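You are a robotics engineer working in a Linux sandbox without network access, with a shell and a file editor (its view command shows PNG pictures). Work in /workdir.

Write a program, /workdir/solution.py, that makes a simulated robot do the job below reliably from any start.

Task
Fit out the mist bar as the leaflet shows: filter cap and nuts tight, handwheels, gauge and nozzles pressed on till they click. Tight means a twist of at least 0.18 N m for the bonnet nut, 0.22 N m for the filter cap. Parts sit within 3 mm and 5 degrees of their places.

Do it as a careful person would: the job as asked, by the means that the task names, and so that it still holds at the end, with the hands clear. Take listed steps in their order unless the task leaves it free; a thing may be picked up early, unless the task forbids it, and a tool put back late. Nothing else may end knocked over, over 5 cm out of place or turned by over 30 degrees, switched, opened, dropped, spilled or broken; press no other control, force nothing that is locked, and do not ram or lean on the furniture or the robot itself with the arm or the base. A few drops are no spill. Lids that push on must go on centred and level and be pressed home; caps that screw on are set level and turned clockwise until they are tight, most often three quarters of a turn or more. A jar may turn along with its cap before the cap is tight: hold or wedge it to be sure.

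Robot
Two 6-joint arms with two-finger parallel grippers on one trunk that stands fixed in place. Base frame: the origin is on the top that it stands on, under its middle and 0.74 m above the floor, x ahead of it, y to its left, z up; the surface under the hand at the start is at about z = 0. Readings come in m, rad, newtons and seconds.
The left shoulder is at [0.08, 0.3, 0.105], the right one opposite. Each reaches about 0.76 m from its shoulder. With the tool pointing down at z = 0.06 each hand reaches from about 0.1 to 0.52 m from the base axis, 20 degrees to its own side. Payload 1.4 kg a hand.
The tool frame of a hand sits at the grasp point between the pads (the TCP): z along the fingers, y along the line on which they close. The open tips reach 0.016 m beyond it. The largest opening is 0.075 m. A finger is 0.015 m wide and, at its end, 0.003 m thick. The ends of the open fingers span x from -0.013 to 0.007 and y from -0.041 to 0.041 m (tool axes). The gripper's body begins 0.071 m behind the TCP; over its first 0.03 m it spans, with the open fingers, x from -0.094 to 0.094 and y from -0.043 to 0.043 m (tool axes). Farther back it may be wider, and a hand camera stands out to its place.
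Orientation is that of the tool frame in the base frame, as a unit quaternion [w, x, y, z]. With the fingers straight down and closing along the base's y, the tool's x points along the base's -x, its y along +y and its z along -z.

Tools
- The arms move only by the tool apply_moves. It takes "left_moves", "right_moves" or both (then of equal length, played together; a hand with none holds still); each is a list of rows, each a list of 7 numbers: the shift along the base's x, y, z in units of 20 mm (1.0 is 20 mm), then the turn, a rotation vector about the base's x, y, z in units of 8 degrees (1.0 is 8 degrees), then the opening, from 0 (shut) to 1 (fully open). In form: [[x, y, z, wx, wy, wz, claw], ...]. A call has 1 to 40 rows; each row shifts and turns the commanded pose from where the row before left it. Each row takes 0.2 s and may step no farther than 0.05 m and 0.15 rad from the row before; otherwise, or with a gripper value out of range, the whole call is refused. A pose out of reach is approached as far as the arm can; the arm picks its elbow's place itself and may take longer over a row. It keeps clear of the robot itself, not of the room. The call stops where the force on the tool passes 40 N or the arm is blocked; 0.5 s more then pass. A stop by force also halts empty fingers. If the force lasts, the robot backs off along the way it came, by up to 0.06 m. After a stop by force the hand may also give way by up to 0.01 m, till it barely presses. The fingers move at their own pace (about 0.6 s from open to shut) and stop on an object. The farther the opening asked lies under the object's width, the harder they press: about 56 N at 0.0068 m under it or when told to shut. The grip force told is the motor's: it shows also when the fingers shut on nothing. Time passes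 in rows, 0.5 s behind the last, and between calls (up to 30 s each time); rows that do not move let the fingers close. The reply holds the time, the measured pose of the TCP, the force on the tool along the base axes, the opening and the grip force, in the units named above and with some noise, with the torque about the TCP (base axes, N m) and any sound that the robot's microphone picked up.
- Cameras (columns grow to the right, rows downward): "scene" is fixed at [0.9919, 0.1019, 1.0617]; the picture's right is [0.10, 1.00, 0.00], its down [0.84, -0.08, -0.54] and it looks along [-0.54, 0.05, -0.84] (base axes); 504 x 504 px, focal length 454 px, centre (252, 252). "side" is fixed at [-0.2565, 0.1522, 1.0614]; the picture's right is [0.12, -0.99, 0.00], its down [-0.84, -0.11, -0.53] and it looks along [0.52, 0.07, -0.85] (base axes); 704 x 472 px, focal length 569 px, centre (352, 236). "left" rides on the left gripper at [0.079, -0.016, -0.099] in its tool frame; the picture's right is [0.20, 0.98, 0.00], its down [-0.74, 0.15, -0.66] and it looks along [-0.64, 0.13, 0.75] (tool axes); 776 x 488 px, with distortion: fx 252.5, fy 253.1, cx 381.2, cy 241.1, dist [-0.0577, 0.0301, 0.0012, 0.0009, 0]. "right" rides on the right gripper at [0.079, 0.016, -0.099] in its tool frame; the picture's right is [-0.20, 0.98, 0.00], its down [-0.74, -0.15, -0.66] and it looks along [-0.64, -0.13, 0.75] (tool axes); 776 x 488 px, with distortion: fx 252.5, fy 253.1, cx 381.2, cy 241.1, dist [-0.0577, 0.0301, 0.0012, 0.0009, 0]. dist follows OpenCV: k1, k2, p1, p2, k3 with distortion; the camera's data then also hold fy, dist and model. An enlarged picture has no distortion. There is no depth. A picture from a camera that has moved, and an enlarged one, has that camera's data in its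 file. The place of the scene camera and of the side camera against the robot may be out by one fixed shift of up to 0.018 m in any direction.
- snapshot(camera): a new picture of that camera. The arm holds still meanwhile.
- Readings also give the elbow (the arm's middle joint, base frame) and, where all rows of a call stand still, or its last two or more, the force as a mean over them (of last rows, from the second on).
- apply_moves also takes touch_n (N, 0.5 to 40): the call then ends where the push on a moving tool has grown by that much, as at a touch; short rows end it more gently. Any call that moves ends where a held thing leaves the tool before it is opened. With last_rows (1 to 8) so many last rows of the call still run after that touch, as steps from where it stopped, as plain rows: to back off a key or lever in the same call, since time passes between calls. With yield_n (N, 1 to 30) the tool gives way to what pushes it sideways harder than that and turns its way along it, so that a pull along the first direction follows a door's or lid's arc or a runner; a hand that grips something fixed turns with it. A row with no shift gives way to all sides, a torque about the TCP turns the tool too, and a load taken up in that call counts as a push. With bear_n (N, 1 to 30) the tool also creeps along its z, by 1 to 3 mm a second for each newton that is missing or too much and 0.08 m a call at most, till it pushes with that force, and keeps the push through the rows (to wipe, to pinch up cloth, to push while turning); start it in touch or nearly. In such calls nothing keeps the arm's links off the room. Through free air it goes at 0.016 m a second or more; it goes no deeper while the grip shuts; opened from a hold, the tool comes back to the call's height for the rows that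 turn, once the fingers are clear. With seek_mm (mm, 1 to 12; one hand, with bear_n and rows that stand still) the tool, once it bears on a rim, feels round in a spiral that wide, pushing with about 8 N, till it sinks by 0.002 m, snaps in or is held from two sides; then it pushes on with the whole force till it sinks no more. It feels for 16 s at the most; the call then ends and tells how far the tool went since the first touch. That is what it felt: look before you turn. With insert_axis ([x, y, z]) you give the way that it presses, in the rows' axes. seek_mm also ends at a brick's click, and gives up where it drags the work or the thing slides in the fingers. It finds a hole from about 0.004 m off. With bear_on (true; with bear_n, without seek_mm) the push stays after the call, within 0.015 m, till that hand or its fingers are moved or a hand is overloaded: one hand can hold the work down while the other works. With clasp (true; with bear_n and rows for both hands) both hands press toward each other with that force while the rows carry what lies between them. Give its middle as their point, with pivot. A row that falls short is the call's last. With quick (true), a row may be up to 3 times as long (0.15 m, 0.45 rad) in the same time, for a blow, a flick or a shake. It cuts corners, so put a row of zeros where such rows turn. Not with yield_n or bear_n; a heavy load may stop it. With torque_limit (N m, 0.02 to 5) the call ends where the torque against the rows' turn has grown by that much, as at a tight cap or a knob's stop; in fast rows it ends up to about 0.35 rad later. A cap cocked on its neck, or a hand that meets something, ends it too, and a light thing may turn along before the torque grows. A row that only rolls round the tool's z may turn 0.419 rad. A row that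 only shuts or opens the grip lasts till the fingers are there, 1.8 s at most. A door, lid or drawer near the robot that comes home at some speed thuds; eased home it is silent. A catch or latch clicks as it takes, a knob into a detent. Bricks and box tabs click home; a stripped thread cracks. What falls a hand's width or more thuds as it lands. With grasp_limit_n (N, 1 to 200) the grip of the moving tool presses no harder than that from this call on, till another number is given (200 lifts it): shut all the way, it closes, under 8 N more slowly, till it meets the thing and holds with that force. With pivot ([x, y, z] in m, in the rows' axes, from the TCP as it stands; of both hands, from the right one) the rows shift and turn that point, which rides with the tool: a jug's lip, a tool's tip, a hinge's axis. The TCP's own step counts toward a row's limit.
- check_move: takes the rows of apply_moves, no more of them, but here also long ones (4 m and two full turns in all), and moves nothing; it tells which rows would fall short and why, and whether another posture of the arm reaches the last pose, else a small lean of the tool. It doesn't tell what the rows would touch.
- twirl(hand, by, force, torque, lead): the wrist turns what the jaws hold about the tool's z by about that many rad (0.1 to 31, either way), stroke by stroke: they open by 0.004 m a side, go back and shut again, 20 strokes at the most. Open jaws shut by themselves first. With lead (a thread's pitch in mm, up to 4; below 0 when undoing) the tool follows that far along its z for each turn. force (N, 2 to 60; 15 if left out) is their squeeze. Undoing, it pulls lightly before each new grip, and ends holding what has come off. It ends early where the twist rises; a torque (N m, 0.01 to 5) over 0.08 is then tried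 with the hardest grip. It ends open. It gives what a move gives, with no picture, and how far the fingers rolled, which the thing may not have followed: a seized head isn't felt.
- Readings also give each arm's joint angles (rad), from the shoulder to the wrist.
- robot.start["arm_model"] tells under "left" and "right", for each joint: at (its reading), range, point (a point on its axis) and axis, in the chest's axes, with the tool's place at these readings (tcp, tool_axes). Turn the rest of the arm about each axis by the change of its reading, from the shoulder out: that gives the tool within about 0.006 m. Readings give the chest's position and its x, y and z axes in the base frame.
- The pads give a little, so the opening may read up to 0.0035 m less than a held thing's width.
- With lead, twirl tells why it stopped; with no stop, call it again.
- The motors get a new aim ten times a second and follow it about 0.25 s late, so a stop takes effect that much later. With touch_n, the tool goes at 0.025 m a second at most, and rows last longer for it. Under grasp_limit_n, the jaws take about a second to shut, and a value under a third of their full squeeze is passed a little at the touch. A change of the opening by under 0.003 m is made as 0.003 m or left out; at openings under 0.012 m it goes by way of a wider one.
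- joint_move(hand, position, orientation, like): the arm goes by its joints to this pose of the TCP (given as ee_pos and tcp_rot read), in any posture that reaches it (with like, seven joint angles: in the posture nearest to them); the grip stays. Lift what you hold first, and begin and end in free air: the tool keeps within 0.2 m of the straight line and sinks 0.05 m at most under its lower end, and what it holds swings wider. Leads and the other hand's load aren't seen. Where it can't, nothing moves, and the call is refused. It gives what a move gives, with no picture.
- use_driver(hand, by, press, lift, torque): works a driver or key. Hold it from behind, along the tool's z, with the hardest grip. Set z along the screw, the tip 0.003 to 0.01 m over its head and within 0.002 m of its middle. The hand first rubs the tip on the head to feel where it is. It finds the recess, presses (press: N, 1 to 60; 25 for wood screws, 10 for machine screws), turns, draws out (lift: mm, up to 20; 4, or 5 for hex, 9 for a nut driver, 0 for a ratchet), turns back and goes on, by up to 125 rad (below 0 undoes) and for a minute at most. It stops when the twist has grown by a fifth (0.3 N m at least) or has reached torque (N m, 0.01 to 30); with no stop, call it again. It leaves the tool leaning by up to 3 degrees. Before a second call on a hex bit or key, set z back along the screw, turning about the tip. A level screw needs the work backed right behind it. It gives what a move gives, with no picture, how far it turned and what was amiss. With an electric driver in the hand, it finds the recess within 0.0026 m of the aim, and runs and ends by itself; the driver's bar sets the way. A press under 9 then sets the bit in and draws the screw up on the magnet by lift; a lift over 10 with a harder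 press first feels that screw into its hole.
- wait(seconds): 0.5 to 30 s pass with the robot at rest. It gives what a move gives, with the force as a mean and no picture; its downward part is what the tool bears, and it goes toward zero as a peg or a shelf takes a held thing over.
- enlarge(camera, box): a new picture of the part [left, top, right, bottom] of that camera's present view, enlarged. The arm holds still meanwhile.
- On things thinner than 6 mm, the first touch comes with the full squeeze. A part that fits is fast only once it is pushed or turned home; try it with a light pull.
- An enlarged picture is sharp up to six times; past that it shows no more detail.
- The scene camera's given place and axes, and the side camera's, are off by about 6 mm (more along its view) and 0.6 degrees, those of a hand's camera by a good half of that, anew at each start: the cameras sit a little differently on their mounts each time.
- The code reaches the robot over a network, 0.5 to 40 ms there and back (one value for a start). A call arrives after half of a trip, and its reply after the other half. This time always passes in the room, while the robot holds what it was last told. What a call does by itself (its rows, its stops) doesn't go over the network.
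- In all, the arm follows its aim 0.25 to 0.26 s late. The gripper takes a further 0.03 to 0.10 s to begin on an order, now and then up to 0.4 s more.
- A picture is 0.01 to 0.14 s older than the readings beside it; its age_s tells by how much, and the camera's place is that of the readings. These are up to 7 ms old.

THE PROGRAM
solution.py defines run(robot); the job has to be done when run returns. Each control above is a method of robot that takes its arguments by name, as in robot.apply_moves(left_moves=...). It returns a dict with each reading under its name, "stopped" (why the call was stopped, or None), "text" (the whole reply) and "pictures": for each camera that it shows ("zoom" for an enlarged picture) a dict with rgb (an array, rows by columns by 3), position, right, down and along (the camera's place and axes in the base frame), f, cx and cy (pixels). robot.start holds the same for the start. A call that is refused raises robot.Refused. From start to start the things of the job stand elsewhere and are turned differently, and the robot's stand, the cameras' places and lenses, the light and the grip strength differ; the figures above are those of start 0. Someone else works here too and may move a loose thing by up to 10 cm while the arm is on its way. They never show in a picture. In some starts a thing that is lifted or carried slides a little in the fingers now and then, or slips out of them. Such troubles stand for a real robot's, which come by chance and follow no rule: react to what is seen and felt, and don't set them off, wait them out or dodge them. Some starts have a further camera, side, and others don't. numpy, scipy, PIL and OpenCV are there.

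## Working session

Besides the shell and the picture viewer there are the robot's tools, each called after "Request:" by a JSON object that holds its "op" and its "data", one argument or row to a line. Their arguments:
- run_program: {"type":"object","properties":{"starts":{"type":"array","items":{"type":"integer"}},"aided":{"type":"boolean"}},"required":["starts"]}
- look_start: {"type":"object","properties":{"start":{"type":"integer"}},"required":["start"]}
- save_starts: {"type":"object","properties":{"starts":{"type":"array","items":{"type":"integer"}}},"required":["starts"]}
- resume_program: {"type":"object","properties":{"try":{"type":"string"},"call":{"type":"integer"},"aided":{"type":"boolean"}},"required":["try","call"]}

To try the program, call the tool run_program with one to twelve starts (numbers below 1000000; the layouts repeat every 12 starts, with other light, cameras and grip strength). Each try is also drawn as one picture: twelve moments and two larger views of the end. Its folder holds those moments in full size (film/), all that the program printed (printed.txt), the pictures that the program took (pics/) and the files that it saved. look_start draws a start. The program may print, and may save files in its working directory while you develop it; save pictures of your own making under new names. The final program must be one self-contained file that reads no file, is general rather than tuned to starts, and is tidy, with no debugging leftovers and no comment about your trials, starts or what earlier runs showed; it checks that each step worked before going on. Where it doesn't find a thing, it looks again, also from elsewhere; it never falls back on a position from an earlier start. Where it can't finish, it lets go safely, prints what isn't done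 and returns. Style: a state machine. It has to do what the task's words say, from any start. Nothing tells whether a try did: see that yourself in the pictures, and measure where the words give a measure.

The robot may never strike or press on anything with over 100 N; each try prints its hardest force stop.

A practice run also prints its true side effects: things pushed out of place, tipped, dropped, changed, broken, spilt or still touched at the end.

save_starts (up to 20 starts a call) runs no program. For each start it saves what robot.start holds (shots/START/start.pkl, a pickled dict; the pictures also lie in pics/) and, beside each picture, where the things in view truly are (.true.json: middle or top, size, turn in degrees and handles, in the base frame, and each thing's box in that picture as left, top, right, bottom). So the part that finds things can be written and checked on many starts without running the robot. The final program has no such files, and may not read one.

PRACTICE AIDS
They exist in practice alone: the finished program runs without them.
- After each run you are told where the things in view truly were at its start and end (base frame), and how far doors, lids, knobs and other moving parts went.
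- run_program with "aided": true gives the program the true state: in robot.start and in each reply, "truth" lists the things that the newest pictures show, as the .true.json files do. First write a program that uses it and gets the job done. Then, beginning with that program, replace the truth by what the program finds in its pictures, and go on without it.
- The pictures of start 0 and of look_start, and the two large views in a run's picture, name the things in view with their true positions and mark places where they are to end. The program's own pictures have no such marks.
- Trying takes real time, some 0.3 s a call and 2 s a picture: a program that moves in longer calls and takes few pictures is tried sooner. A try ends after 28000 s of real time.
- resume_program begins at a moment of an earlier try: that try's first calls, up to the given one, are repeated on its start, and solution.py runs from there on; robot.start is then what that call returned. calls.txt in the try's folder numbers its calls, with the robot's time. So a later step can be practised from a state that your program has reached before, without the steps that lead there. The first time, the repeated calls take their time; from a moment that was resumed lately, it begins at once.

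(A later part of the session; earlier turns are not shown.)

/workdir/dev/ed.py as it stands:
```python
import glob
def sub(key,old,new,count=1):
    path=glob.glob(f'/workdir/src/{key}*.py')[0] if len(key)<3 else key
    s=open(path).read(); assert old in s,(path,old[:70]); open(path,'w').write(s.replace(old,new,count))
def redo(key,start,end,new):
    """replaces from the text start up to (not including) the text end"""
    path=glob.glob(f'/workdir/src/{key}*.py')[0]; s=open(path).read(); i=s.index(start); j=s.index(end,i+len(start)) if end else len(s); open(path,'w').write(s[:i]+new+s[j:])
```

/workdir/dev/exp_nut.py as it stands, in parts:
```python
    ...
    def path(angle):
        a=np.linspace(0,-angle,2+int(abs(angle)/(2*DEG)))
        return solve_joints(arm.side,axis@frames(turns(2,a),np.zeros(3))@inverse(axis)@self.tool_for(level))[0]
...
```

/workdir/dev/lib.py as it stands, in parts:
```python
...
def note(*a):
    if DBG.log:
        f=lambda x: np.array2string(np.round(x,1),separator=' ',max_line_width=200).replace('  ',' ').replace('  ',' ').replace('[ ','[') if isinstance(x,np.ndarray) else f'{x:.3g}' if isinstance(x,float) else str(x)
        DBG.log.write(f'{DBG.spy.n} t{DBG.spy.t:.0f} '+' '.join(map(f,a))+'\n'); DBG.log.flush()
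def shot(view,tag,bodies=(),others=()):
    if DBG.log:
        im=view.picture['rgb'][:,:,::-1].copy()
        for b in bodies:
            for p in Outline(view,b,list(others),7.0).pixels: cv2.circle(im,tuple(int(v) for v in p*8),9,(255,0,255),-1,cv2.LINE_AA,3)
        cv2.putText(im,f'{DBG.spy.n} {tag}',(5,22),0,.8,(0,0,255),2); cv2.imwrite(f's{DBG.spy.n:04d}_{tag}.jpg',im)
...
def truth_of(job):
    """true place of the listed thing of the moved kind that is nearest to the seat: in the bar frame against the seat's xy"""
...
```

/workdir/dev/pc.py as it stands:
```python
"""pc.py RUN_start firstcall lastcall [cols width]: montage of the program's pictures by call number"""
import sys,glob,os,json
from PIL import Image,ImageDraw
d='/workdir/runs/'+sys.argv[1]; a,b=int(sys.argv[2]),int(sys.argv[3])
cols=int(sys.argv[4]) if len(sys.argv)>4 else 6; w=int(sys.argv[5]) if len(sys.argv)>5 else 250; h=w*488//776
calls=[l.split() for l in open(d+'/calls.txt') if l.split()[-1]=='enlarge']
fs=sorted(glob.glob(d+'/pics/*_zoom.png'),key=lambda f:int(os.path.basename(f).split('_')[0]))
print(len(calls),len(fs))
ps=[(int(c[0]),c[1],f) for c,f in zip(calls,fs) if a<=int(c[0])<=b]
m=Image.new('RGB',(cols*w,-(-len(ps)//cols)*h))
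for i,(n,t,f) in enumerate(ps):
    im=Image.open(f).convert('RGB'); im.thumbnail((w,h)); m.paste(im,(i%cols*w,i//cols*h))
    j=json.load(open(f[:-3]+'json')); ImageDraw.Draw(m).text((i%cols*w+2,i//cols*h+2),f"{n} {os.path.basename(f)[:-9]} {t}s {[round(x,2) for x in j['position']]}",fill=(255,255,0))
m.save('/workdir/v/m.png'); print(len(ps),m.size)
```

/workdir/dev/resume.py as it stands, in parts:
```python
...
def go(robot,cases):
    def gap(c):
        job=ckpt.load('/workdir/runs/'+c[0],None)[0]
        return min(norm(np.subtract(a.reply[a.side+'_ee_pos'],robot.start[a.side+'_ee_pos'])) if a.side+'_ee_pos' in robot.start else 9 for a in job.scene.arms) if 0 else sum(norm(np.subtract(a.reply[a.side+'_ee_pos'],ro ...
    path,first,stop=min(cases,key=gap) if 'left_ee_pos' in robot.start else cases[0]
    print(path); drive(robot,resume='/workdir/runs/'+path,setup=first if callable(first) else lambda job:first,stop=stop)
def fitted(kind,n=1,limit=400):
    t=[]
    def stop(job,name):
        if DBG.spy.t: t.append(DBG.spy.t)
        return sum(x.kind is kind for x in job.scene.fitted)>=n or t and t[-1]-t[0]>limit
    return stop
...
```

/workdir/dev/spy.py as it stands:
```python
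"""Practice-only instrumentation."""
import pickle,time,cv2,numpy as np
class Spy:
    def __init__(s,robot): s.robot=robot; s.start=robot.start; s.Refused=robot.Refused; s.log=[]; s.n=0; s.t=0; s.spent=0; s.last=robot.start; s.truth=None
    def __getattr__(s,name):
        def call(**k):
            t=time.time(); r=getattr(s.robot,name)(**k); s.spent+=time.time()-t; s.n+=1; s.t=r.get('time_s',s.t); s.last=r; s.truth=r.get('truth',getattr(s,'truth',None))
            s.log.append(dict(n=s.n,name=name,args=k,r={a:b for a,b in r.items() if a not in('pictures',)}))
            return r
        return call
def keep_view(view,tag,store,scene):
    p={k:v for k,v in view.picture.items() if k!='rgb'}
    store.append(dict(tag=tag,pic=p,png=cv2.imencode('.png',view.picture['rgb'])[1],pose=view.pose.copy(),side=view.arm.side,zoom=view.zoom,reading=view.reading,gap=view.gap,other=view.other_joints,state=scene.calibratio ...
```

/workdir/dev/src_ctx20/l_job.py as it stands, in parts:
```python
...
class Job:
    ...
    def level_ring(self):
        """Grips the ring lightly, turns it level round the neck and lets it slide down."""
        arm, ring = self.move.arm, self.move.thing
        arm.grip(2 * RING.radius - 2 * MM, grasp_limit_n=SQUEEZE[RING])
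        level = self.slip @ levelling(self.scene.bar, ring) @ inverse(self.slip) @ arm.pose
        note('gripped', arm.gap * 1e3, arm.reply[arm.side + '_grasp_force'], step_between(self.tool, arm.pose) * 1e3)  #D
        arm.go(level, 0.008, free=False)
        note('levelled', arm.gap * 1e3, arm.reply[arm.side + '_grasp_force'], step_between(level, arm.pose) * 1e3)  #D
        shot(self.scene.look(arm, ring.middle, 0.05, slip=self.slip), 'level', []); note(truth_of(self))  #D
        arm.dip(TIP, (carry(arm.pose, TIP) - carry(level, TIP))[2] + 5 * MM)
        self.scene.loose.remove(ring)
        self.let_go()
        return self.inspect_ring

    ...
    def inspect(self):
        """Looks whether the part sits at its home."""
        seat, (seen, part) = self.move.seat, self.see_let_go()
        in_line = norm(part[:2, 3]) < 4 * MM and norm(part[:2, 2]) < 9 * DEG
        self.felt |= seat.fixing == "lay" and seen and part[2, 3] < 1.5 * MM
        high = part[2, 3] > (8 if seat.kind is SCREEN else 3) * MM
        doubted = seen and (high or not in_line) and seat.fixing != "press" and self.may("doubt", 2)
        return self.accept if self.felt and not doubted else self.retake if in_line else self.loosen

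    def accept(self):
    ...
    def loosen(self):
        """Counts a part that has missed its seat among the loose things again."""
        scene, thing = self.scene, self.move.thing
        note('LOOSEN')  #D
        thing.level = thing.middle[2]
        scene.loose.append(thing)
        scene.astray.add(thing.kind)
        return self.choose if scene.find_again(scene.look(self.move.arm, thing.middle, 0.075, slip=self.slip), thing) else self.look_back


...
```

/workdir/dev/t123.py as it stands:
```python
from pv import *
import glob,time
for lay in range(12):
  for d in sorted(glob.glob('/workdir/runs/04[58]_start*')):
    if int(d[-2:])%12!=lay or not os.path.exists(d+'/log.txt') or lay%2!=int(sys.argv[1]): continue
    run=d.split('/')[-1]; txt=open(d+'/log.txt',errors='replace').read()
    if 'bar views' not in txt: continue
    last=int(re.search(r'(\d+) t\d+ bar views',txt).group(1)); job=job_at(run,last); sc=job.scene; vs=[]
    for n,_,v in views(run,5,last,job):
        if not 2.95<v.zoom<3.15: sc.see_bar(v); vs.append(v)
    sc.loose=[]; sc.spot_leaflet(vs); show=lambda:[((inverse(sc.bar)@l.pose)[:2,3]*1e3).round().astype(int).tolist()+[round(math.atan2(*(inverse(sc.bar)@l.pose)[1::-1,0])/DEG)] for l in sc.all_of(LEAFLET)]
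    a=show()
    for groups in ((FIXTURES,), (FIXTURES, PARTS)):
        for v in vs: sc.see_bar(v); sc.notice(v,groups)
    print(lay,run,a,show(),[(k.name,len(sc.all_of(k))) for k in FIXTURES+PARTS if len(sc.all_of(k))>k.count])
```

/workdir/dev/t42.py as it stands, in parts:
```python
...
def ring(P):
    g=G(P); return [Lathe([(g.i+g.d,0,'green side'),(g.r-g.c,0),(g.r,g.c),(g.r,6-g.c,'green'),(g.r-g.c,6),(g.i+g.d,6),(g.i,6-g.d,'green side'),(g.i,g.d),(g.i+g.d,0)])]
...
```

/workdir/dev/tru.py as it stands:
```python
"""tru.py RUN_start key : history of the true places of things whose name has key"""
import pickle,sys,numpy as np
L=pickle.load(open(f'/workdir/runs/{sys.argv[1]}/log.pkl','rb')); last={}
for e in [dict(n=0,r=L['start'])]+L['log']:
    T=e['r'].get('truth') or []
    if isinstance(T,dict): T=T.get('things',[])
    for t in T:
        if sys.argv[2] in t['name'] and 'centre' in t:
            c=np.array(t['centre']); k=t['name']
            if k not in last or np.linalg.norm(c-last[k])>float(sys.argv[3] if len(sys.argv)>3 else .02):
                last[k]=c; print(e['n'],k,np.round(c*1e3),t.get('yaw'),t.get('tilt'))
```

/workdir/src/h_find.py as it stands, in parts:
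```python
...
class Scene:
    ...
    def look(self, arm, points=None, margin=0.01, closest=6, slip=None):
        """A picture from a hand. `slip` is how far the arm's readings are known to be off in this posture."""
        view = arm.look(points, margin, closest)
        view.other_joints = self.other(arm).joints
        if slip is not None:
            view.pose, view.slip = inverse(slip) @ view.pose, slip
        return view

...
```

```bash
cd /workdir && sed -n 1199,1302p runs/058_start95/log.txt | grep -a -v again | cut -c1-200 | head -60; python dev/tru.py 058_start95 gauge 0.005 | head -20; python dev/pc.py 058_start95 1055 1134 6 300
```

```text
1051 t2164 MOVE gauge [163.6 -130.6 23.4] right tilt 22.5 h [0. 0. 36.1] skew 0 cost 0.4 seat [-67. 0. 40.5]
1051 t2164 > approach
1056 t2176 > aim
1057 t2176 seen [-0.2 -1.1 0. ] slip [-0.5 1.5 3. ] arm off [1.1 0. -2.9 -2. -5.4 -4.4]
1058 t2176 > reach
1059 t2180 near [0.2 0.3 3.3] for 2.77
1061 t2182    dip 3.31 left -0.97 gave -0.0864 calls 2 lead 0.834
1062 t2183 stage [-0.6 -1.2 -1. ] 54.7 [1063.8 -457.1 2484.6 709.8 63.6 155.2]
1062 t2183 down [-0.6 -1.2 -1. ] [-1. 0.6 0.1]
1062 t2183 > grasp
1063 t2184 gap 40.3 width 41.6 force 60.2 [0. -0. -0. -0. 0. -0.2]
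1065 t2187 held 1 0.75 110 [0.6 0.5 -0.7 -8.4 1.5 3.1] False
1065 t2187 sight  
1065 t2187 > bring
1067 t2189 cut short: stopped in row 7 (right hand): the held thing left the tool; the commanded pose is now the measured one []
1067 t2189 > lost
1067 t2189 LOST 0
1075 t2200 > choose
1075 t2200 MOVE gauge [190.3 -101.9 15.3] left tilt 45 h [0. 0. 36.1] skew 0 cost 8.19 seat [-67. 0. 40.5]
1075 t2200 > approach
1080 t2215 > aim
1081 t2215 seen [0. -0. -0.] slip [-1. -0.6 -0.4] arm off [1.6 2.2 11.8 6. -21.6 -14.2]
1081 t2215 > choose
1081 t2215 MOVE gauge [169.9 -122.2 23.4] right tilt 30 h [0. 0. 36.1] skew 0 cost 4.66 seat [-67. 0. 40.5]
1081 t2215 > approach
1087 t2231 > aim
1088 t2231 > look_back
1088 t2231 NOT THERE
1093 t2235 > choose
1093 t2235 MOVE gauge [169.9 -122.2 23.4] right tilt -7.5 h [0. 0. 36.1] skew 0 cost 2.21 seat [-67. 0. 40.5]
1093 t2235 > approach
1097 t2246 > aim
1098 t2246 > look_back
1098 t2246 NOT THERE
1102 t2253 > choose
1102 t2253 MOVE gauge [169.9 -122.2 23.4] left tilt 15 h [0. 0. 36.1] skew 0 cost 3.19 seat [-67. 0. 40.5]
1102 t2253 > approach
1108 t2275 > aim
1109 t2275 > look_back
1109 t2275 NOT THERE
1114 t2279 > choose
1114 t2279 no move for gauge []
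1114 t2279 > search
1116 t2285 > choose
1116 t2285 no move for gauge []
1116 t2285 > search
1118 t2289 > choose
1118 t2289 no move for gauge []
1118 t2289 > search
1120 t2294 > choose
1120 t2294 no move for gauge []
1120 t2294 > search
1122 t2298 > choose
1122 t2298 no move for gauge []
1122 t2298 > search
1124 t2302 > choose
1124 t2302 no move for gauge []
1124 t2302 > search
1128 t2306 > choose
1128 t2306 no move for gauge []
206 206
31 (1800, 1128)
```

View /workdir/v/m.png

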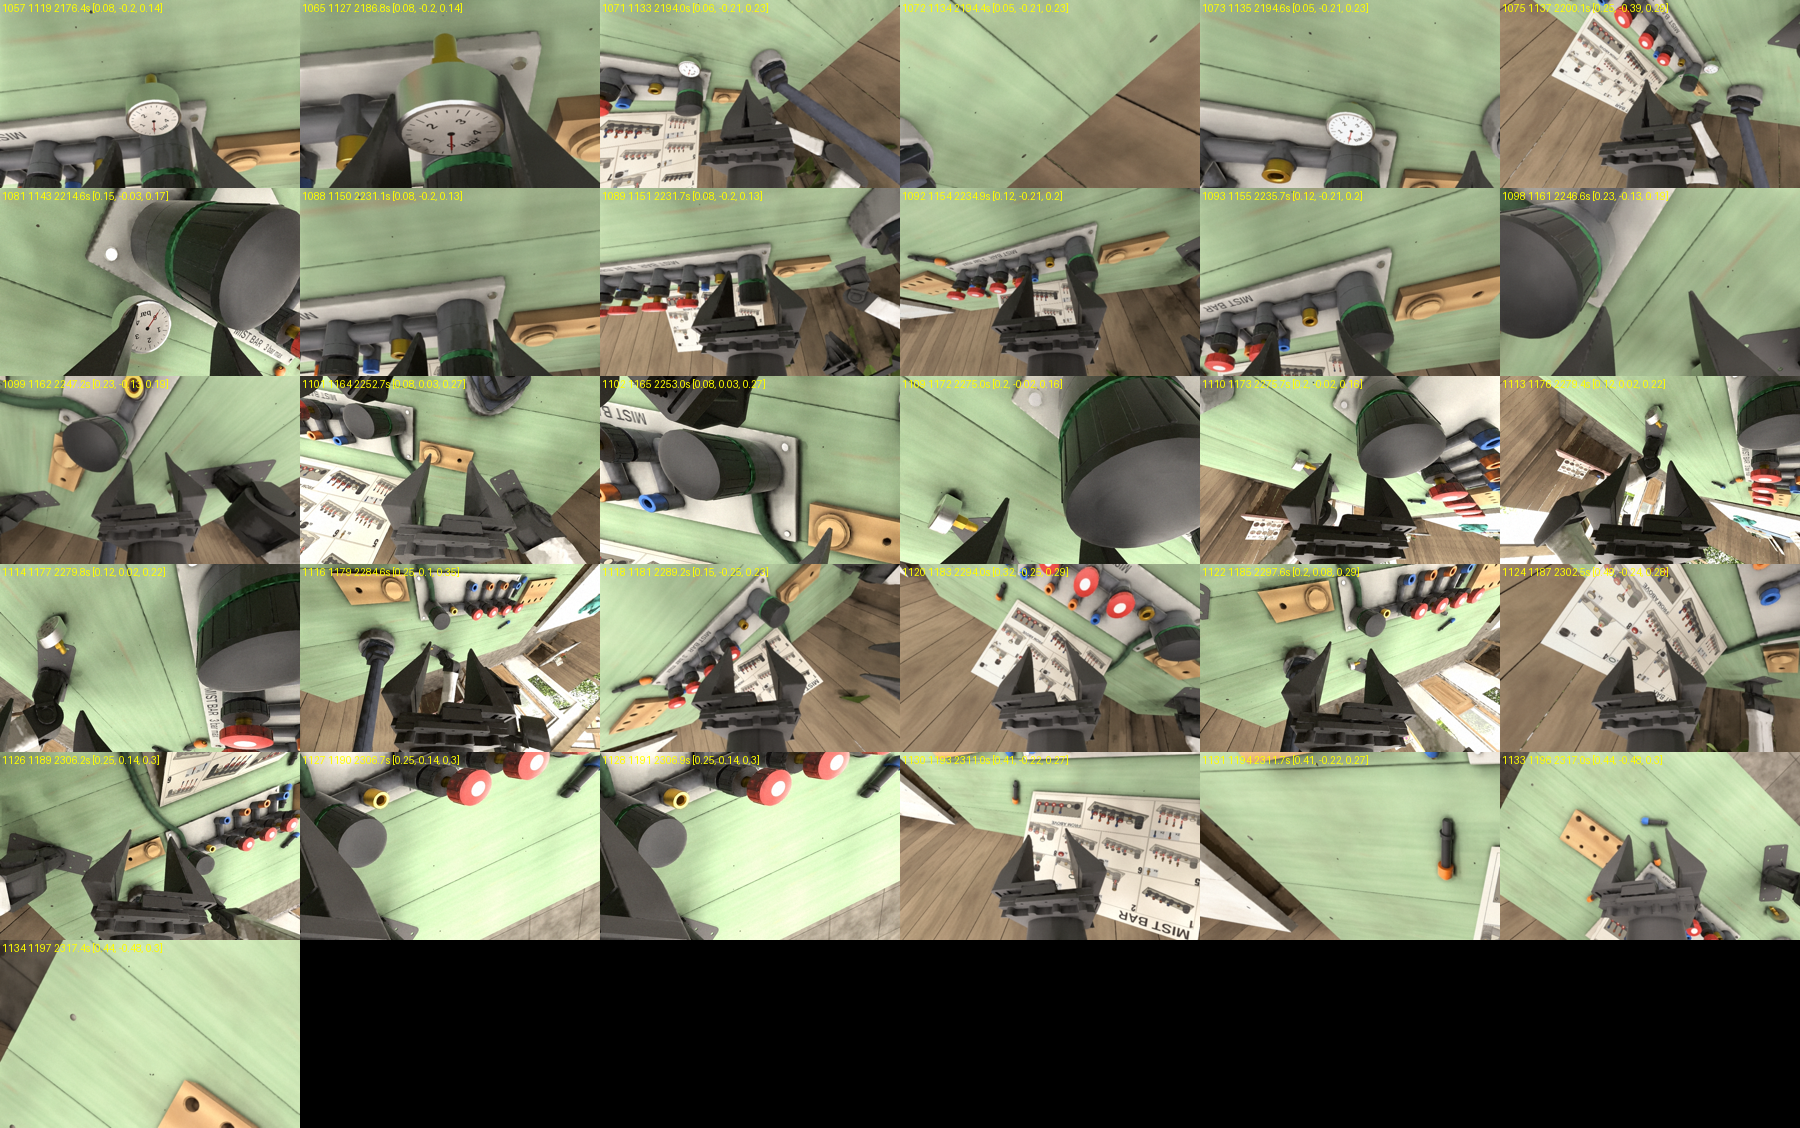

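```bash
cd /workdir/dev && python - <<'E'
from ed import *
sub('l','''        return self.accept if self.felt and not doubted else self.retake if in_line else self.loosen
''','''        if self.felt and not doubted:
            return self.accept
        return self.retake if in_line and (seat.fixing != "press" or self.may("same grasp", 1, self.move)) else self.loosen
''')
sub('l','''        shot(self.scene.look(arm, ring.middle, 0.05, slip=self.slip), 'level', []); note(truth_of(self))  #D
''','')
sub('l','"""Counts a part that has missed its seat among the loose things again."""','"""Counts a part that has missed its seat, or needs another grasp, among the loose things again."""')
E
cat t130.py; ls -d ../runs/04[158]_* | wc -l
```

```text
"""see_on_neck on recorded ring inspections"""
from pv import *
import lib
ims=[]
for run in sys.argv[1:]:
    for f in sorted(glob.glob(f'/workdir/runs/{run}/c*_inspect_ring.pkl')):
        n=int(re.search(r'c(\d+)_',f).group(1)); job=ckpt.load(f,Fake)[0]
        for k,job,v in views(run,n+1,n+1,job):
            sc,seat,ring=job.scene,job.move.seat,job.move.thing
            v.pose,v.slip=inverse(job.slip)@v.pose,job.slip
            ring.pose=sc.bar@seat.pose; sc.loose.append(ring); ok=sc.see_seat(v,seat); sc.loose.remove(ring)
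            t=time.time(); seen=sc.see_on_neck(v,ring); part=inverse(sc.bar@seat.pose)@ring.pose
            L=[l for l in open(f'/workdir/runs/{run}/log.txt',errors='ignore') if l.startswith(f'{k} ') and 'INSPECT' in l]
            print(run,k,ok,seen,np.round(part[:3,3]*1e3,1),np.round(part[:2,2]/DEG,1),round(math.acos(min(part[2,2],1))/DEG),L[0][L[0].find('TRUE'):].strip() if L else '',round(time.time()-t,1))
            v.note=run+' '+str(k); ims.append(cv2.resize(draw(v,[Body(RING.solids,ring.pose)],sc.fixed(sc.bar)),None,fx=.5,fy=.5,interpolation=cv2.INTER_AREA))
while len(ims)%4: ims.append(ims[0]*0)
cv2.imwrite('/workdir/v/m.png',np.vstack([np.hstack(ims[i:i+4]) for i in range(0,len(ims),4)]))
35
```

```bash
cd /workdir/dev && python t130.py $(cd ../runs; for d in 041_* 045_* 048_* 058_*; do [ -f $d/log.txt ] && ls $d/c*_inspect_ring.pkl >/dev/null 2>&1 && echo $d; done) 2>&1 | cut -c1-200
```

```text
041_start25 170 True True [ 1.4 -0.6 -0.5] [ 0.7 -0.4] 1 TRUE [-0. -8.] z[66. 72.] yaw 143.0 tilt 0 0.2
041_start26 181 True True [-0.3 -0.9 -0.6] [ 0.1 -0.1] 0 TRUE [-4.  7.] z[66. 72.] yaw -81.0 tilt 0 0.3
041_start27 182 True True [ 0.9  1.5 -0.9] [0.4 0.8] 1 TRUE [-4.  8.] z[66. 72.] yaw -118.0 tilt 0 0.3
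041_start28 172 True True [-0.2 -0.8 -0.7] [-0.3 -0.7] 1 TRUE [-3. -6.] z[66. 72.] yaw 146.0 tilt 0 0.3
041_start29 232 True True [-0.2  1.1 -0.4] [-0.1 -0.2] 0 TRUE [-4.  1.] z[66. 72.] yaw 117.0 tilt 0 0.3
041_start30 160 True True [-0.3  1.2 -0.9] [-0.   0.1] 0 TRUE [ 2. -0.] z[66. 72.] yaw -140.0 tilt 0 0.3
041_start31 175 True True [-0.5  0.2  0.8] [0.3 0.6] 1 TRUE [1. 7.] z[66. 72.] yaw -24.0 tilt 0 0.2
041_start32 175 True True [-1.2  0.7 -0.8] [-0.6  0.2] 1 TRUE [-1. -3.] z[66. 72.] yaw -68.0 tilt 0 0.3
041_start33 183 True True [-0.2 -1.  -0.8] [0.6 0. ] 1 TRUE [ 2. 11.] z[66. 72.] yaw -91.0 tilt 0 0.3
041_start34 216 True True [ 0.8 -0.4 -0.8] [0.2 0.3] 0 TRUE [0. 3.] z[66. 72.] yaw -94.0 tilt 0 0.2
041_start35 152 True True [ 1.2 -0.9 -0.3] [ 0.8 -0.2] 1 TRUE [1. 3.] z[66. 72.] yaw -81.0 tilt 0 0.3
045_start36 196 True True [-0.9  1.4 12.2] [  9.1 -21.6] 24 TRUE [ 1. -1.] z[64. 99.] yaw -131.0 tilt 25 0.3
045_start36 213 True True [-0.8 -1.  11.7] [ 10.6 -22.4] 26 TRUE [ 1. -1.] z[63. 99.] yaw -127.0 tilt 25 0.3
045_start37 142 True True [ 0.9  0.4 -0.4] [ 1.  -0.9] 1 TRUE [-1. -7.] z[66. 72.] yaw 123.0 tilt 0 0.3
045_start38 164 True True [-0.6 -0.5 -0.4] [-0.   0.2] 0 TRUE [-6.  8.] z[66. 72.] yaw -172.0 tilt 0 0.3
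045_start39 166 True True [-1.2  1.5 -1.1] [-0.9  0.7] 1 TRUE [-6.  8.] z[66. 72.] yaw -15.0 tilt 0 0.3
045_start40 171 True True [ 0.5  1.7 -1.2] [-0.8  0.8] 1 TRUE [-5. -4.] z[66. 72.] yaw -60.0 tilt 0 0.3
045_start41 228 True True [-0.4 -0.5 -0.8] [ 0.  -0.3] 0 TRUE [-6.  0.] z[66. 72.] yaw -39.0 tilt 0 0.3
045_start42 163 True True [ 1.4 -0.8 -0.3] [ 0.8 -0.5] 1 TRUE [ 3. -1.] z[66. 72.] yaw -112.0 tilt 0 0.3
045_start43 200 True True [-1.1 -0.8 -0.3] [ 0. -0.] 0 TRUE [-0.  4.] z[66. 72.] yaw -68.0 tilt 0 0.3
045_start44 160 True True [ 1.  -1.3  0.1] [-0.   0.4] 0 TRUE [-1. -1.] z[66. 72.] yaw -122.0 tilt 0 0.3
045_start45 148 True True [-1.1  0.7 -1.2] [ 0.6 -1.4] 2 TRUE [-0. 13.] z[66. 72.] yaw 160.0 tilt 0 0.3
045_start47 166 True True [-0.6 -1.4 -0.5] [-0.7 -0.3] 1 TRUE [1. 3.] z[66. 72.] yaw -85.0 tilt 0 0.3
048_start48 189 True True [ 0.1  4.3 14.8] [ 3.  22.5] 23 TRUE [1. 5.] z[ 66. 102.] yaw 173.0 tilt 24 0.2
048_start48 204 True True [ 0.4  1.9 12.5] [ 1.5 27.5] 29 TRUE [1. 5.] z[ 60. 104.] yaw 178.0 tilt 29 0.3
048_start48 286 True True [-0.8  0.6 -0.6] [0.9 0. ] 1 TRUE [0. 2.] z[66. 72.] yaw -147.0 tilt 0 0.3
048_start49 158 True True [ 1.6 -1.3  0.2] [-0.3  0.8] 1 TRUE [-0. -7.] z[66. 72.] yaw 176.0 tilt 0 0.3
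048_start50 173 True True [ 0.4  0.1 -0.3] [-0.1  0.2] 0 TRUE [-5. 11.] z[66. 72.] yaw -173.0 tilt 0 0.3
048_start51 197 True True [ 1.2 -2.   1.2] [2.1 0.2] 2 TRUE [-5.  8.] z[66. 72.] yaw -120.0 tilt 0 0.2
048_start53 167 True True [ 1.6 -0.  -0.5] [0.7 0.3] 1 TRUE [-4.  1.] z[66. 72.] yaw -135.0 tilt 0 0.3
048_start54 142 True True [-0.2  1.  11.2] [-14.5 -14.5] 21 TRUE [ 1. -3.] z[64. 97.] yaw -162.0 tilt 21 0.3
048_start54 158 True True [-0.5 -0.4 11.3] [-18.5  -2.7] 19 TRUE [ 2. -3.] z[68. 95.] yaw -161.0 tilt 19 0.3
048_start54 174 True True [-0.4  1.4  9.3] [-5.5 -5. ] 7 TRUE [ 1. -2.] z[69. 93.] yaw -162.0 tilt 15 0.3
048_start54 191 True True [ 0.1  0.2 -1.5] [-0.1  0.4] 0 TRUE [ 3. -2.] z[66. 72.] yaw -165.0 tilt 0 0.3
048_start55 186 True True [ 0.3  0.5 -0.1] [-0.3  0.2] 0 TRUE [1. 5.] z[66. 72.] yaw -99.0 tilt 0 0.2
048_start56 173 True True [ 0.5  1.2 -0.8] [-0.3  0.1] 0 TRUE [-2. -1.] z[66. 72.] yaw -60.0 tilt 0 0.3
048_start57 166 True True [-0.6 -1.1 -0.5] [-0.4  0.4] 1 TRUE [ 0. 13.] z[66. 72.] yaw 177.0 tilt 0 0.3
048_start58 150 True True [-1.6  0.3  0.1] [0.9 0.2] 1 TRUE [-0.  4.] z[66. 72.] yaw -2.0 tilt 0 0.3
048_start59 160 True True [-2.4 -0.7 -0.2] [0.5 0.1] 0 TRUE [-0.  4.] z[66. 72.] yaw -168.0 tilt 0 0.3
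058_start84 187 True True [ 2.9  0.5 11.9] [18.  15.3] 24 TRUE [3. 3.] z[63. 99.] yaw -85.0 tilt 28 0.3
058_start85 150 True True [-0.   0.8 -0.9] [-0.   0.5] 1 TRUE [ 0. -7.] z[66. 72.] yaw -149.0 tilt 0 0.2
058_start95 166 True True [-0.7 -1.  -0.7] [-0.2 -0.5] 1 TRUE [0. 3.] z[66. 72.] yaw -107.0 tilt 0 0.3
```

```bash
cd /workdir && cat dev/drive.py | head -70; ls runs/058_start86/c015* runs/058_start84/c153* runs/058_start95/c116*
```

```text
"""Practice driver: checkpoints and logs around the state machine."""
import lib,ckpt,time,traceback,os,glob
from lib import *
from spy import Spy,keep_view
def drive(robot,resume=None,stop=None,setup=None,views=False):
    R=Spy(robot); DBG.spy=R; DBG.log=open('log.txt','w'); t0=time.time(); store=[]; crashes=0
    if resume:
        job,name,R.n=ckpt.load(resume,R)
        for a in job.scene.arms:
            if a.side+'_ee_pos' in robot.start: a.take(robot.start)
    else: job,name=Job(R),'look_round'
    if views:
        look=lib.Scene.look
        def look2(s,arm,points=None,*a,**k):
            v=look(s,arm,points,*a,**k); keep_view(v,'full' if points is None else 'zoom',store,s); store[-1]['n']=R.n; return v
        lib.Scene.look=look2
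    if setup: name=setup(job) or name
    state=getattr(job,name)
    try:
        while state:
            name=state.__name__; ckpt.save((job,name,R.n),f'c{R.n:04d}_{name}.pkl'); note('>',name)
            if stop and stop(job,name): break
            try: state=state()
            except robot.Refused as e:
                note('REFUSED',str(e)[:300],traceback.format_exc()[-700:]); state=job.choose if job.may('refusal',4) else None
            except (KeyError,AttributeError,TypeError,ValueError,IndexError,NameError,AssertionError,ZeroDivisionError,np.linalg.LinAlgError):
                note('CRASH',traceback.format_exc()); print('CRASH',traceback.format_exc()[-300:]); crashes+=1
                state=job.choose if crashes<4 else None
    except Exception:
        note(traceback.format_exc()); print(traceback.format_exc()[-600:])
    finally:
        note('real',round(time.time()-t0),'robot',round(R.spent),'cpu',round(time.process_time()))
        pickle.dump(dict(views=store,log=R.log,start=robot.start,state=job.scene.calibration.state),open('log.pkl','wb'))
runs/058_start84/c1531_inspect.pkl
runs/058_start84/c1532_accept.pkl
runs/058_start84/c1532_approach.pkl
runs/058_start84/c1532_choose.pkl
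runs/058_start84/c1536_aim.pkl
runs/058_start84/c1539_reach.pkl
runs/058_start86/c0152_bring.pkl
runs/058_start86/c0153_lost.pkl
runs/058_start95/c1163_approach.pkl
runs/058_start95/c1163_choose.pkl
runs/058_start95/c1166_aim.pkl
runs/058_start95/c1167_reach.pkl
```

```bash
cd /workdir && cat > solution.py <<'E'
import sys; sys.path.insert(0,'/workdir/dev')
from resume import *
import lib
def weak(job):
    lib.FIRMEST['press']=0
    return 'choose'
g=fitted(GAUGE,1,400)
def stop95(job,name):
    if name=='loosen': lib.FIRMEST['press']=32
    return g(job,name)
def run(robot):
    go(robot,[('058_start86/c0153_lost.pkl',None,fitted(RING,1,300)),
              ('058_start85/c0373_choose.pkl',None,fitted(CARTRIDGE,4,400)),
              ('058_start84/c1532_choose.pkl',None,fitted(BLUE,2,400)),
              ('058_start95/c1163_choose.pkl',weak,stop95)])
E
cat dev/lib.py | head -30
```

```text
import glob,sys,pickle,os
os.environ['OMP_NUM_THREADS']=os.environ['OPENBLAS_NUM_THREADS']='1'
sys.path[:0]=['/workdir/dev','/workdir']
class DBG: log=None; spy=None; shots=[]; n=0
def note(*a):
    if DBG.log:
        f=lambda x: np.array2string(np.round(x,1),separator=' ',max_line_width=200).replace('  ',' ').replace('  ',' ').replace('[ ','[') if isinstance(x,np.ndarray) else f'{x:.3g}' if isinstance(x,float) else str(x)
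        DBG.log.write(f'{DBG.spy.n} t{DBG.spy.t:.0f} '+' '.join(map(f,a))+'\n'); DBG.log.flush()
def shot(view,tag,bodies=(),others=()):
    if DBG.log:
        im=view.picture['rgb'][:,:,::-1].copy()
        for b in bodies:
            for p in Outline(view,b,list(others),7.0).pixels: cv2.circle(im,tuple(int(v) for v in p*8),9,(255,0,255),-1,cv2.LINE_AA,3)
        cv2.putText(im,f'{DBG.spy.n} {tag}',(5,22),0,.8,(0,0,255),2); cv2.imwrite(f's{DBG.spy.n:04d}_{tag}.jpg',im)
for _f in sorted(glob.glob('/workdir/src/*.py')): exec(compile(open(_f).read(),_f,'exec'))
cv2.setNumThreads(1)
np.set_printoptions(precision=4,suppress=True,linewidth=170)
def truth_of(job):
    """true place of the listed thing of the moved kind that is nearest to the seat: in the bar frame against the seat's xy"""
    T=DBG.spy and getattr(DBG.spy,'truth',None); m=job.move
    if not T or not m.seat: return ''
    if isinstance(T,dict): T=T.get('things',[])
    key=m.thing.kind.name.split()[-1]; c=[t for t in T if key in t['name'] and 'centre' in t]
    if not c: return ''
    at=(job.scene.bar@m.seat.pose)[:3,3]; g=lambda t: np.array(t['centre'])
    t=min(c,key=lambda t:norm(g(t)[:2]-at[:2]))
    if norm(g(t)[:2]-at[:2])>.03: return ''
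    return 'TRUE %s z%s yaw %s tilt %s'%(np.round(((g(t)-at)@job.scene.bar[:3,:3])[:2]*1e3),np.round(np.array(t.get('foot_top_z',[0]))*1e3),t.get('yaw'),t.get('tilt'))
```

Request:
{"op": "resume_program", "data": {
  "try": "058_start86",
  "call": 153,
  "aided": true
}}

```text
start 86: the program ran to its end; ended at 419 s after 50 calls; force stops 0; side effects: none; picture: runs/060_start86/film.png
truly, at the start (base frame, m): valve cartridge middle [0.284, 0.063, 0.029], turned -126.0 degrees; valve cartridge middle [0.319, 0.256, 0.029], turned 96.0 degrees; valve cartridge middle [0.162, 0.28, 0.029], turned -30.0 degrees; valve cartridge middle [0.335, -0.136, 0.029], turned 169.0 degrees; filter screen middle [0.408, 0.315, 0.031], turned 56.0 degrees; sealing ring middle [0.799, 0.322, 0.031], turned -110.0 degrees; bonnet nut middle [0.478, 0.099, 0.008], turned 24.0 degrees; red handwheel middle [0.223, 0.31, 0.008], turned -119.0 degrees; blue mist nozzle middle [0.208, 0.2, 0.009], turned -161.0 degrees; bonnet nut middle [0.339, 0.377, 0.008], turned 104.0 degrees; red handwheel middle [0.526, 0.422, 0.008], turned 2.0 degrees; orange mist nozzle middle [0.138, 0.074, 0.009], turned -78.0 degrees; bonnet nut middle [0.133, 0.228, 0.008], turned -44.0 degrees; red handwheel middle [0.441, 0.507, 0.008], turned -172.0 degrees; orange mist nozzle middle [0.236, 0.094, 0.009], turned 88.0 degrees; bonnet nut middle [0.316, -0.247, 0.008], turned 138.0 degrees
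truly, at the end (base frame, m): valve cartridge middle [0.284, 0.063, 0.029], turned -126.0 degrees; valve cartridge middle [0.319, 0.256, 0.029], turned 96.0 degrees; valve cartridge middle [0.162, 0.28, 0.029], turned -30.0 degrees; valve cartridge middle [0.335, -0.136, 0.029], turned 169.0 degrees; filter screen middle [0.563, 0.349, 0.072], turned 107.0 degrees; sealing ring middle [0.562, 0.35, 0.069], turned -94.0 degrees; bonnet nut middle [0.478, 0.099, 0.008], turned 24.0 degrees; red handwheel middle [0.223, 0.31, 0.008], turned -119.0 degrees; blue mist nozzle middle [0.208, 0.2, 0.009], turned -161.0 degrees; bonnet nut middle [0.339, 0.377, 0.008], turned 104.0 degrees; red handwheel middle [0.526, 0.422, 0.008], turned 2.0 degrees; orange mist nozzle middle [0.138, 0.074, 0.009], turned -78.0 degrees; bonnet nut middle [0.133, 0.228, 0.008], turned -44.0 degrees; red handwheel middle [0.441, 0.507, 0.008], turned -172.0 degrees; orange mist nozzle middle [0.236, 0.094, 0.009], turned 88.0 degrees; bonnet nut middle [0.316, -0.247, 0.008], turned 138.0 degrees
058_start86/c0153_lost.pkl
```

Request:
{"op": "resume_program", "data": {
  "try": "058_start85",
  "call": 373,
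  "aided": true
}}

```text
start 85: the program ran to its end; ended at 810 s after 88 calls; force stops 0; side effects: none; picture: runs/061_start85/film.png
truly, at the start (base frame, m): valve cartridge middle [0.2, -0.006, 0.029], turned -45.0 degrees; valve cartridge middle [0.048, 0.174, 0.029], turned 9.0 degrees; valve cartridge middle [0.561, -0.036, 0.029], turned 59.0 degrees; valve cartridge middle [0.462, 0.116, 0.029], turned 135.0 degrees; filter screen middle [0.453, 0.348, 0.031], turned -111.0 degrees; sealing ring middle [0.364, 0.656, 0.031], turned -108.0 degrees; bonnet nut middle [0.107, 0.502, 0.008], turned -53.0 degrees; red handwheel middle [0.152, 0.436, 0.008], turned -156.0 degrees; blue mist nozzle middle [0.432, 0.266, 0.009], turned 8.0 degrees; bonnet nut middle [0.154, 0.345, 0.008], turned 50.0 degrees; red handwheel middle [0.433, 0.192, 0.008], turned 68.0 degrees; orange mist nozzle middle [0.349, -0.174, 0.009], turned -1.0 degrees; bonnet nut middle [0.19, 0.06, 0.008], turned -3.0 degrees; red handwheel middle [0.143, 0.269, 0.008], turned 159.0 degrees; orange mist nozzle middle [0.485, -0.005, 0.009], turned -147.0 degrees; bonnet nut middle [0.219, 0.204, 0.008], turned -130.0 degrees
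truly, at the end (base frame, m): valve cartridge middle [0.299, 0.15, 0.07], turned 86.0 degrees; valve cartridge middle [0.3, 0.29, 0.07], turned 106.0 degrees; valve cartridge middle [0.3, 0.36, 0.07], turned 88.0 degrees; valve cartridge middle [0.3, 0.22, 0.07], turned 153.0 degrees; filter screen middle [0.299, 0.495, 0.071], turned -141.0 degrees; sealing ring middle [0.3, 0.494, 0.069], turned -149.0 degrees; bonnet nut middle [0.107, 0.502, 0.008], turned -53.0 degrees; red handwheel middle [0.152, 0.436, 0.008], turned -156.0 degrees; blue mist nozzle middle [0.432, 0.266, 0.009], turned 8.0 degrees; bonnet nut middle [0.154, 0.345, 0.008], turned 50.0 degrees; red handwheel middle [0.433, 0.192, 0.008], turned 68.0 degrees; orange mist nozzle middle [0.349, -0.174, 0.009], turned -1.0 degrees; bonnet nut middle [0.19, 0.06, 0.008], turned -3.0 degrees; red handwheel middle [0.143, 0.269, 0.008], turned 159.0 degrees; orange mist nozzle middle [0.485, -0.005, 0.009], turned -147.0 degrees; bonnet nut middle [0.219, 0.204, 0.008], turned -130.0 degrees
058_start85/c0373_choose.pkl
```

```bash
cd /workdir && grep -a -E "MOVE|MISSED|LOST|BAULK|NO WAY|no move|INSPECT|FITTED|cut short|>" runs/060_start86/log.txt | cut -c1-170 | head -40; echo; grep -a -E "MOVE|MISSED|LOST|BAULK|NO WAY|no move|INSPECT|FITTED|cut short|gap|down" runs/061_start85/log.txt | cut -c1-170
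```

```text
153 t0 > lost
153 t0 LOST 0
163 t346 > choose
163 t346 no move for sealing ring []
163 t346 > search
163 t346 > choose
163 t346 MOVE sealing ring [552.9 351.3 85.2] left tilt 22.5 h [0. 0. 3.] skew 0 cost 3 seat [-135.  0. 66.2]
163 t346 > approach
166 t352 > aim_across
168 t352 INSPECT sealing ring seen True [-0.7 1. 12.5] [6.2 28.2] TRUE [-6. 12.] z[ 60. 106.] yaw -104.0 tilt 32
168 t352 > choose
168 t352 MOVE sealing ring [554.9 349.8 81.3] left tilt -60 h [0. 0. 3.] skew 0 cost 0.00606 seat [-135.  0. 66.2]
168 t352 > approach
171 t362 > aim_across
173 t362 INSPECT sealing ring seen True [0. 0.6 13.8] [3.8 31.4] TRUE [-6. 12.] z[ 60. 106.] yaw -104.0 tilt 32
175 t366 > level_ring
185 t383 > inspect_ring
186 t383 INSPECT sealing ring seen True [0.4 -2. 9.7] [-1.4 19.2] TRUE [-6.  8.] z[65. 97.] yaw -95.0 tilt 20
186 t383 > choose
186 t383 MOVE sealing ring [551.8 351.8 78.7] left tilt 45 h [0. 0. 3.] skew 0 cost 0.000163 seat [-135.  0. 66.2]
186 t383 > approach
190 t398 > aim_across
192 t398 INSPECT sealing ring seen True [0. -0.9 10.9] [-1.7 19.1] TRUE [-6.  7.] z[65. 97.] yaw -95.0 tilt 20
194 t402 > level_ring
202 t418 > inspect_ring
203 t418 INSPECT sealing ring seen True [-0.1 0.1 -1.1] [-0.2 -0.5] TRUE [-6.  7.] z[66. 72.] yaw -94.0 tilt 0
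203 t418 > accept
203 t418 FITTED sealing ring
203 t418 > choose

373 t0 MOVE cartridge [53.5 169.7 29. ] right tilt 52.5 h [0. 0. 44.] skew 0 cost 8.2 seat [70. 0. 40.5]
377 t673 NO WAY
377 t673 MOVE cartridge [53.5 169.7 29. ] right tilt -52.5 h [0. 0. 50.5] skew 0 cost 6.51 table [185.5 -65.7 0. ]
386 t686 cut short: None ["right hand out of reach, approached as far as the arm can: row 7 (row 7: the arm would meet the robot's body; short by 0.004 m and 0.0 rad)"]
389 t689 cut short: None ["right hand out of reach, approached as far as the arm can: row 1 (row 1: the arm would meet the robot's body; short by 0.007 m and 0.017 rad)"]
391 t691 cut short: None ["right hand out of reach, approached as far as the arm can: row 1 (row 1: the arm would meet the robot's body; short by 0.009 m and 0.017 rad)"]
393 t692 cut short: None ["right hand out of reach, approached as far as the arm can: row 1 (row 1: the arm would meet the robot's body; short by 0.01 m and 0.017 rad)"]
395 t694 cut short: None ["right hand out of reach, approached as far as the arm can: row 1 (row 1: the arm would meet the robot's body; short by 0.01 m and 0.017 rad)"]
395 t694 down [1.5 1.5 17.2] [0.7 -0.1 -0.2]
395 t694 MISSED
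399 t698 MOVE cartridge [51.6 175.6 29. ] left tilt -1.74 h [0. 0. 56.1] skew 15 cost 13.6 table [135.5 -65.5 0. ]
410 t731 down [0. -0.5 0.6] [0.8 -0.4 0.1]
411 t732 gap 11.4 width 11.8 force 52.1 [-2.5 -1.3 0.8 -3.3 14.5 2.5]
415 t743 > put_down
422 t751 put down [-1. -0.9 5.9]
426 t755 MOVE cartridge [134.3 -65.9 29. ] left tilt 0 h [0. 0. 44.] skew 0 cost 0.0343 seat [70. 0. 40.5]
435 t772 down [-2.2 0.5 0.1] [0.8 0.5 -0. ]
436 t773 gap 10.6 width 11.8 force 51.6 [0.8 0.1 0. -0.1 -0.2 2.1]
461 t810 INSPECT cartridge felt True seen True [0.7 -0.2 -1.7] [-0.2 0.2] TRUE [-1. -7.] z[40. 99.] yaw 106.0 tilt 1
461 t810 FITTED cartridge
```

Request:
{"op": "resume_program", "data": {
  "try": "058_start95",
  "call": 1163,
  "aided": true
}}

```text
start 95: the program ran to its end; ended at 2498 s after 82 calls; force stops 0; side effects: none; picture: runs/062_start95/film.png
truly, at the start (base frame, m): valve cartridge middle [0.347, -0.313, 0.029], turned 34.0 degrees; valve cartridge middle [0.522, -0.421, 0.029], turned 149.0 degrees; valve cartridge middle [0.802, -0.44, 0.029], turned -35.0 degrees; valve cartridge middle [0.682, -0.376, 0.029], turned 36.0 degrees; filter screen middle [0.234, 0.168, 0.031], turned -73.0 degrees; sealing ring middle [0.186, 0.042, 0.031], turned -46.0 degrees; bonnet nut middle [0.294, -0.46, 0.008], turned 163.0 degrees; red handwheel middle [0.182, -0.299, 0.008], turned -64.0 degrees; blue mist nozzle middle [0.543, -0.333, 0.009], turned -66.0 degrees; bonnet nut middle [0.314, -0.543, 0.008], turned 20.0 degrees; red handwheel middle [0.207, -0.211, 0.008], turned 20.0 degrees; orange mist nozzle middle [0.66, -0.264, 0.009], turned -159.0 degrees; bonnet nut middle [0.297, -0.354, 0.008], turned -164.0 degrees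; red handwheel middle [-0.068, -0.072, 0.008], turned -148.0 degrees; orange mist nozzle middle [0.442, -0.403, 0.009], turned -78.0 degrees; bonnet nut middle [0.463, -0.161, 0.008], turned 66.0 degrees
truly, at the end (base frame, m): valve cartridge middle [0.41, -0.269, 0.069], turned -120.0 degrees; valve cartridge middle [0.46, -0.319, 0.069], turned -171.0 degrees; valve cartridge middle [0.311, -0.17, 0.069], turned 19.0 degrees; valve cartridge middle [0.361, -0.219, 0.069], turned 65.0 degrees; filter screen middle [0.216, -0.075, 0.071], turned -51.0 degrees; sealing ring middle [0.215, -0.074, 0.069], turned -107.0 degrees; bonnet nut middle [0.361, -0.219, 0.065], turned -68.0 degrees; red handwheel middle [0.41, -0.269, 0.096], turned 67.0 degrees; blue mist nozzle middle [0.543, -0.333, 0.009], turned -66.0 degrees; bonnet nut middle [0.41, -0.269, 0.065], turned 89.0 degrees; red handwheel middle [0.46, -0.319, 0.096], turned 161.0 degrees; orange mist nozzle middle [0.66, -0.264, 0.009], turned -159.0 degrees; bonnet nut middle [0.46, -0.318, 0.065], turned -83.0 degrees; red handwheel middle [0.361, -0.219, 0.096], turned 32.0 degrees; orange mist nozzle middle [0.442, -0.403, 0.009], turned -78.0 degrees; bonnet nut middle [0.311, -0.17, 0.065], turned 52.0 degrees
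058_start95/c1163_choose.pkl
```

```bash
cd /workdir && grep -a -E "MOVE|MISSED|LOST|BAULK|NO WAY|no move|INSPECT|FITTED|cut short|>|again|F [0-9]" runs/062_start95/log.txt | cut -c1-150 | tail -n +8; sed -n 1,40p runs/061_start85/log.txt | cut -c1-170 | grep -a -v "cut short" | sed -n 5,30p
```

```text
1169 t2386 again gauge 1.35 0.441 0.724 [0.8 -0.1 1.9]
1169 t2386 again gauge 1.25 0.518 0.803 [0.6 -0. 2.1]
1169 t2386 > reach
1174 t2392 > grasp
1177 t2396 > bring
1180 t2409 > align
1181 t2409 > enter
1191 t2420 > push_home
1192 t2424 F 0 [0.6 -0. 2.6 -2.4 -0.4] [-0.3 0. -0.7] 
1193 t2426 F 0 [0.2 0. 2.4 -2.2 -1.2] [-1.3 -1.1 -4.1] 
1195 t2427 > release
1198 t2432 > inspect
1199 t2432 INSPECT gauge felt False seen True [0.1 -0.7 2.8] [0.1 0.2] 
1199 t2432 > retake
1201 t2436 > push_home
1202 t2437 F 0 [-0. 0.4 3.4 -2.4 -7.4] [1.3 0.3 -2.5] 
1204 t2439 > release
1207 t2444 > inspect
1208 t2444 INSPECT gauge felt False seen True [0.3 -0.6 3.1] [0.3 0.2] 
1208 t2444 > loosen
1209 t2444 again gauge 1.45 0.789 0.758 [0.1 -0.2 0.1]
1209 t2444 > choose
1209 t2444 MOVE gauge [258.6 -125.8 67. ] right tilt 0 h [0. 0. 36.1] skew 0 cost 3.15e-05 seat [-67. 0. 40.5]
1209 t2444 > approach
1213 t2458 > aim
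1214 t2458 again gauge 1.45 0.708 0.869 [-0.2 0.5 0.2]
1214 t2458 > reach
1219 t2465 > grasp
1222 t2469 > bring
1224 t2471 > align
1225 t2471 > enter
1235 t2482 > push_home
1236 t2485 F 0 [-0.3 1. 4.3 0.8 -6. ] [0.5 -0.1 -1.5] 
1237 t2486 F 0 [-0.4 1.2 4.1 0.6 -6.8] [-0.6 -0.7 -3.3] 
1238 t2488 F 4 [-0.2 0.9 4.1 -0.6 -6.5] [-0.1 -0.1 -6.3] 
1239 t2489 F 8 [-0.1 1. 4. -1. -7.3] [0.3 0. -10. ] 
1240 t2491 F 12 [0.1 1.3 3.8 -1.1 -7.7] [-0.2 -0.2 -14.1] 
1241 t2492 F 16 [0. 1.6 3.1 -3.2 -8.8] [0.8 -0.6 -17.5] heard: snap
1241 t2492 > release
1244 t2498 > inspect
1245 t2498 INSPECT gauge felt True seen True [-0.2 0.6 2.4] [0.4 0.6] 
1245 t2498 > accept
1245 t2498 FITTED gauge
1245 t2498 > choose
377 t673 > choose
377 t673 MOVE cartridge [53.5 169.7 29. ] right tilt -52.5 h [0. 0. 50.5] skew 0 cost 6.51 table [185.5 -65.7 0. ]
377 t673 > approach
381 t682 > aim
382 t682 again cartridge 1.45 0 0.138 [0. 0. 0.]
382 t682 again cartridge 1.35 0.498 0.832 [-0.5 6.3 -0.7]
382 t682 again cartridge 1.25 0.498 0.832 [-0.5 6.3 -0.7]
382 t682 seen [-1.1 5.7 0. ] slip [0. 0. -0.7] arm off [2.8 -8.1 -1.2 -15. 4.1 1.3]
384 t684 again cartridge 1.45 0.426 0.792 [-0.8 -0.2 -1.4]
384 t684 again cartridge 1.35 0.42 0.791 [-0.8 -0.2 -1.4]
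384 t684 again cartridge 1.25 0.448 0.793 [-0.6 -0.2 -0.9]
384 t684 again cartridge 1.25 0.448 0.793 [-0.6 -0.2 -0.9]
384 t684 again cartridge 1.25 0.447 0.793 [-0.6 -0.2 -0.9]
384 t684 again cartridge 1.25 0.443 0.792 [-0.7 -0.2 -1.2]
384 t684 again cartridge 1.25 0.442 0.794 [-0.6 -0.2 -0.9]
384 t684 again cartridge 1.25 0.44 0.792 [-0.8 -0.1 -1.6]
384 t684 again cartridge 0 0.426 0.792 [-0.8 -0.2 -1.4]
384 t684 seen [-1.6 5.5 0. ] slip [0. 0. -0.9] arm off [1. -1.5 -1.5 -2.8 -1.2 0.8]
385 t684 > reach
386 t686 near [0.5 -2.1 15.9] for 7.88
389 t689 stage [1.5 1.5 17.2] 22 [1236.9 773.4 1369.3 962.4 -942.6 1529.2]
391 t691 stage [1.1 1.5 17.2] 22 [1237.1 773.2 1368.6 963.3 -940.9 1528.9]
393 t692 stage [1.5 1.5 17.2] 22 [1236.9 773.2 1368.6 963.3 -940.8 1528.9]
395 t694 stage [1.5 1.5 17.2] 22 [1236.9 773.2 1368.6 963.3 -940.8 1528.9]
395 t694 down [1.5 1.5 17.2] [0.7 -0.1 -0.2]
395 t694 > missed
```

```bash
cd /workdir/dev
(python t123.py 0 > /tmp/n0.txt 2>&1 & python t123.py 1 > /tmp/n1.txt 2>&1; wait); cat /tmp/n0.txt /tmp/n1.txt | sed 's/\[\[.*\]\]//' ; cat batch_stub.py
```

```text
0 045_start36  []
0 048_start48  []
2 045_start38  [('bonnet nut', 7)]
2 048_start50  []
4 045_start40  []
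4 048_start52  []
6 045_start42  []
6 048_start54  []
8 045_start44  []
8 048_start56  []
10 048_start58  []
1 045_start37  []
1 048_start49  []
3 045_start39  []
3 048_start51  []
5 045_start41  []
5 048_start53  []
7 045_start43  []
7 048_start55  []
9 045_start45  []
9 048_start57  []
11 045_start47  []
11 048_start59  []
import sys; sys.path.insert(0,'/workdir/dev')
from drive import *
def run(robot): drive(robot,stop=lambda job,name: DBG.spy.t>4000)
```

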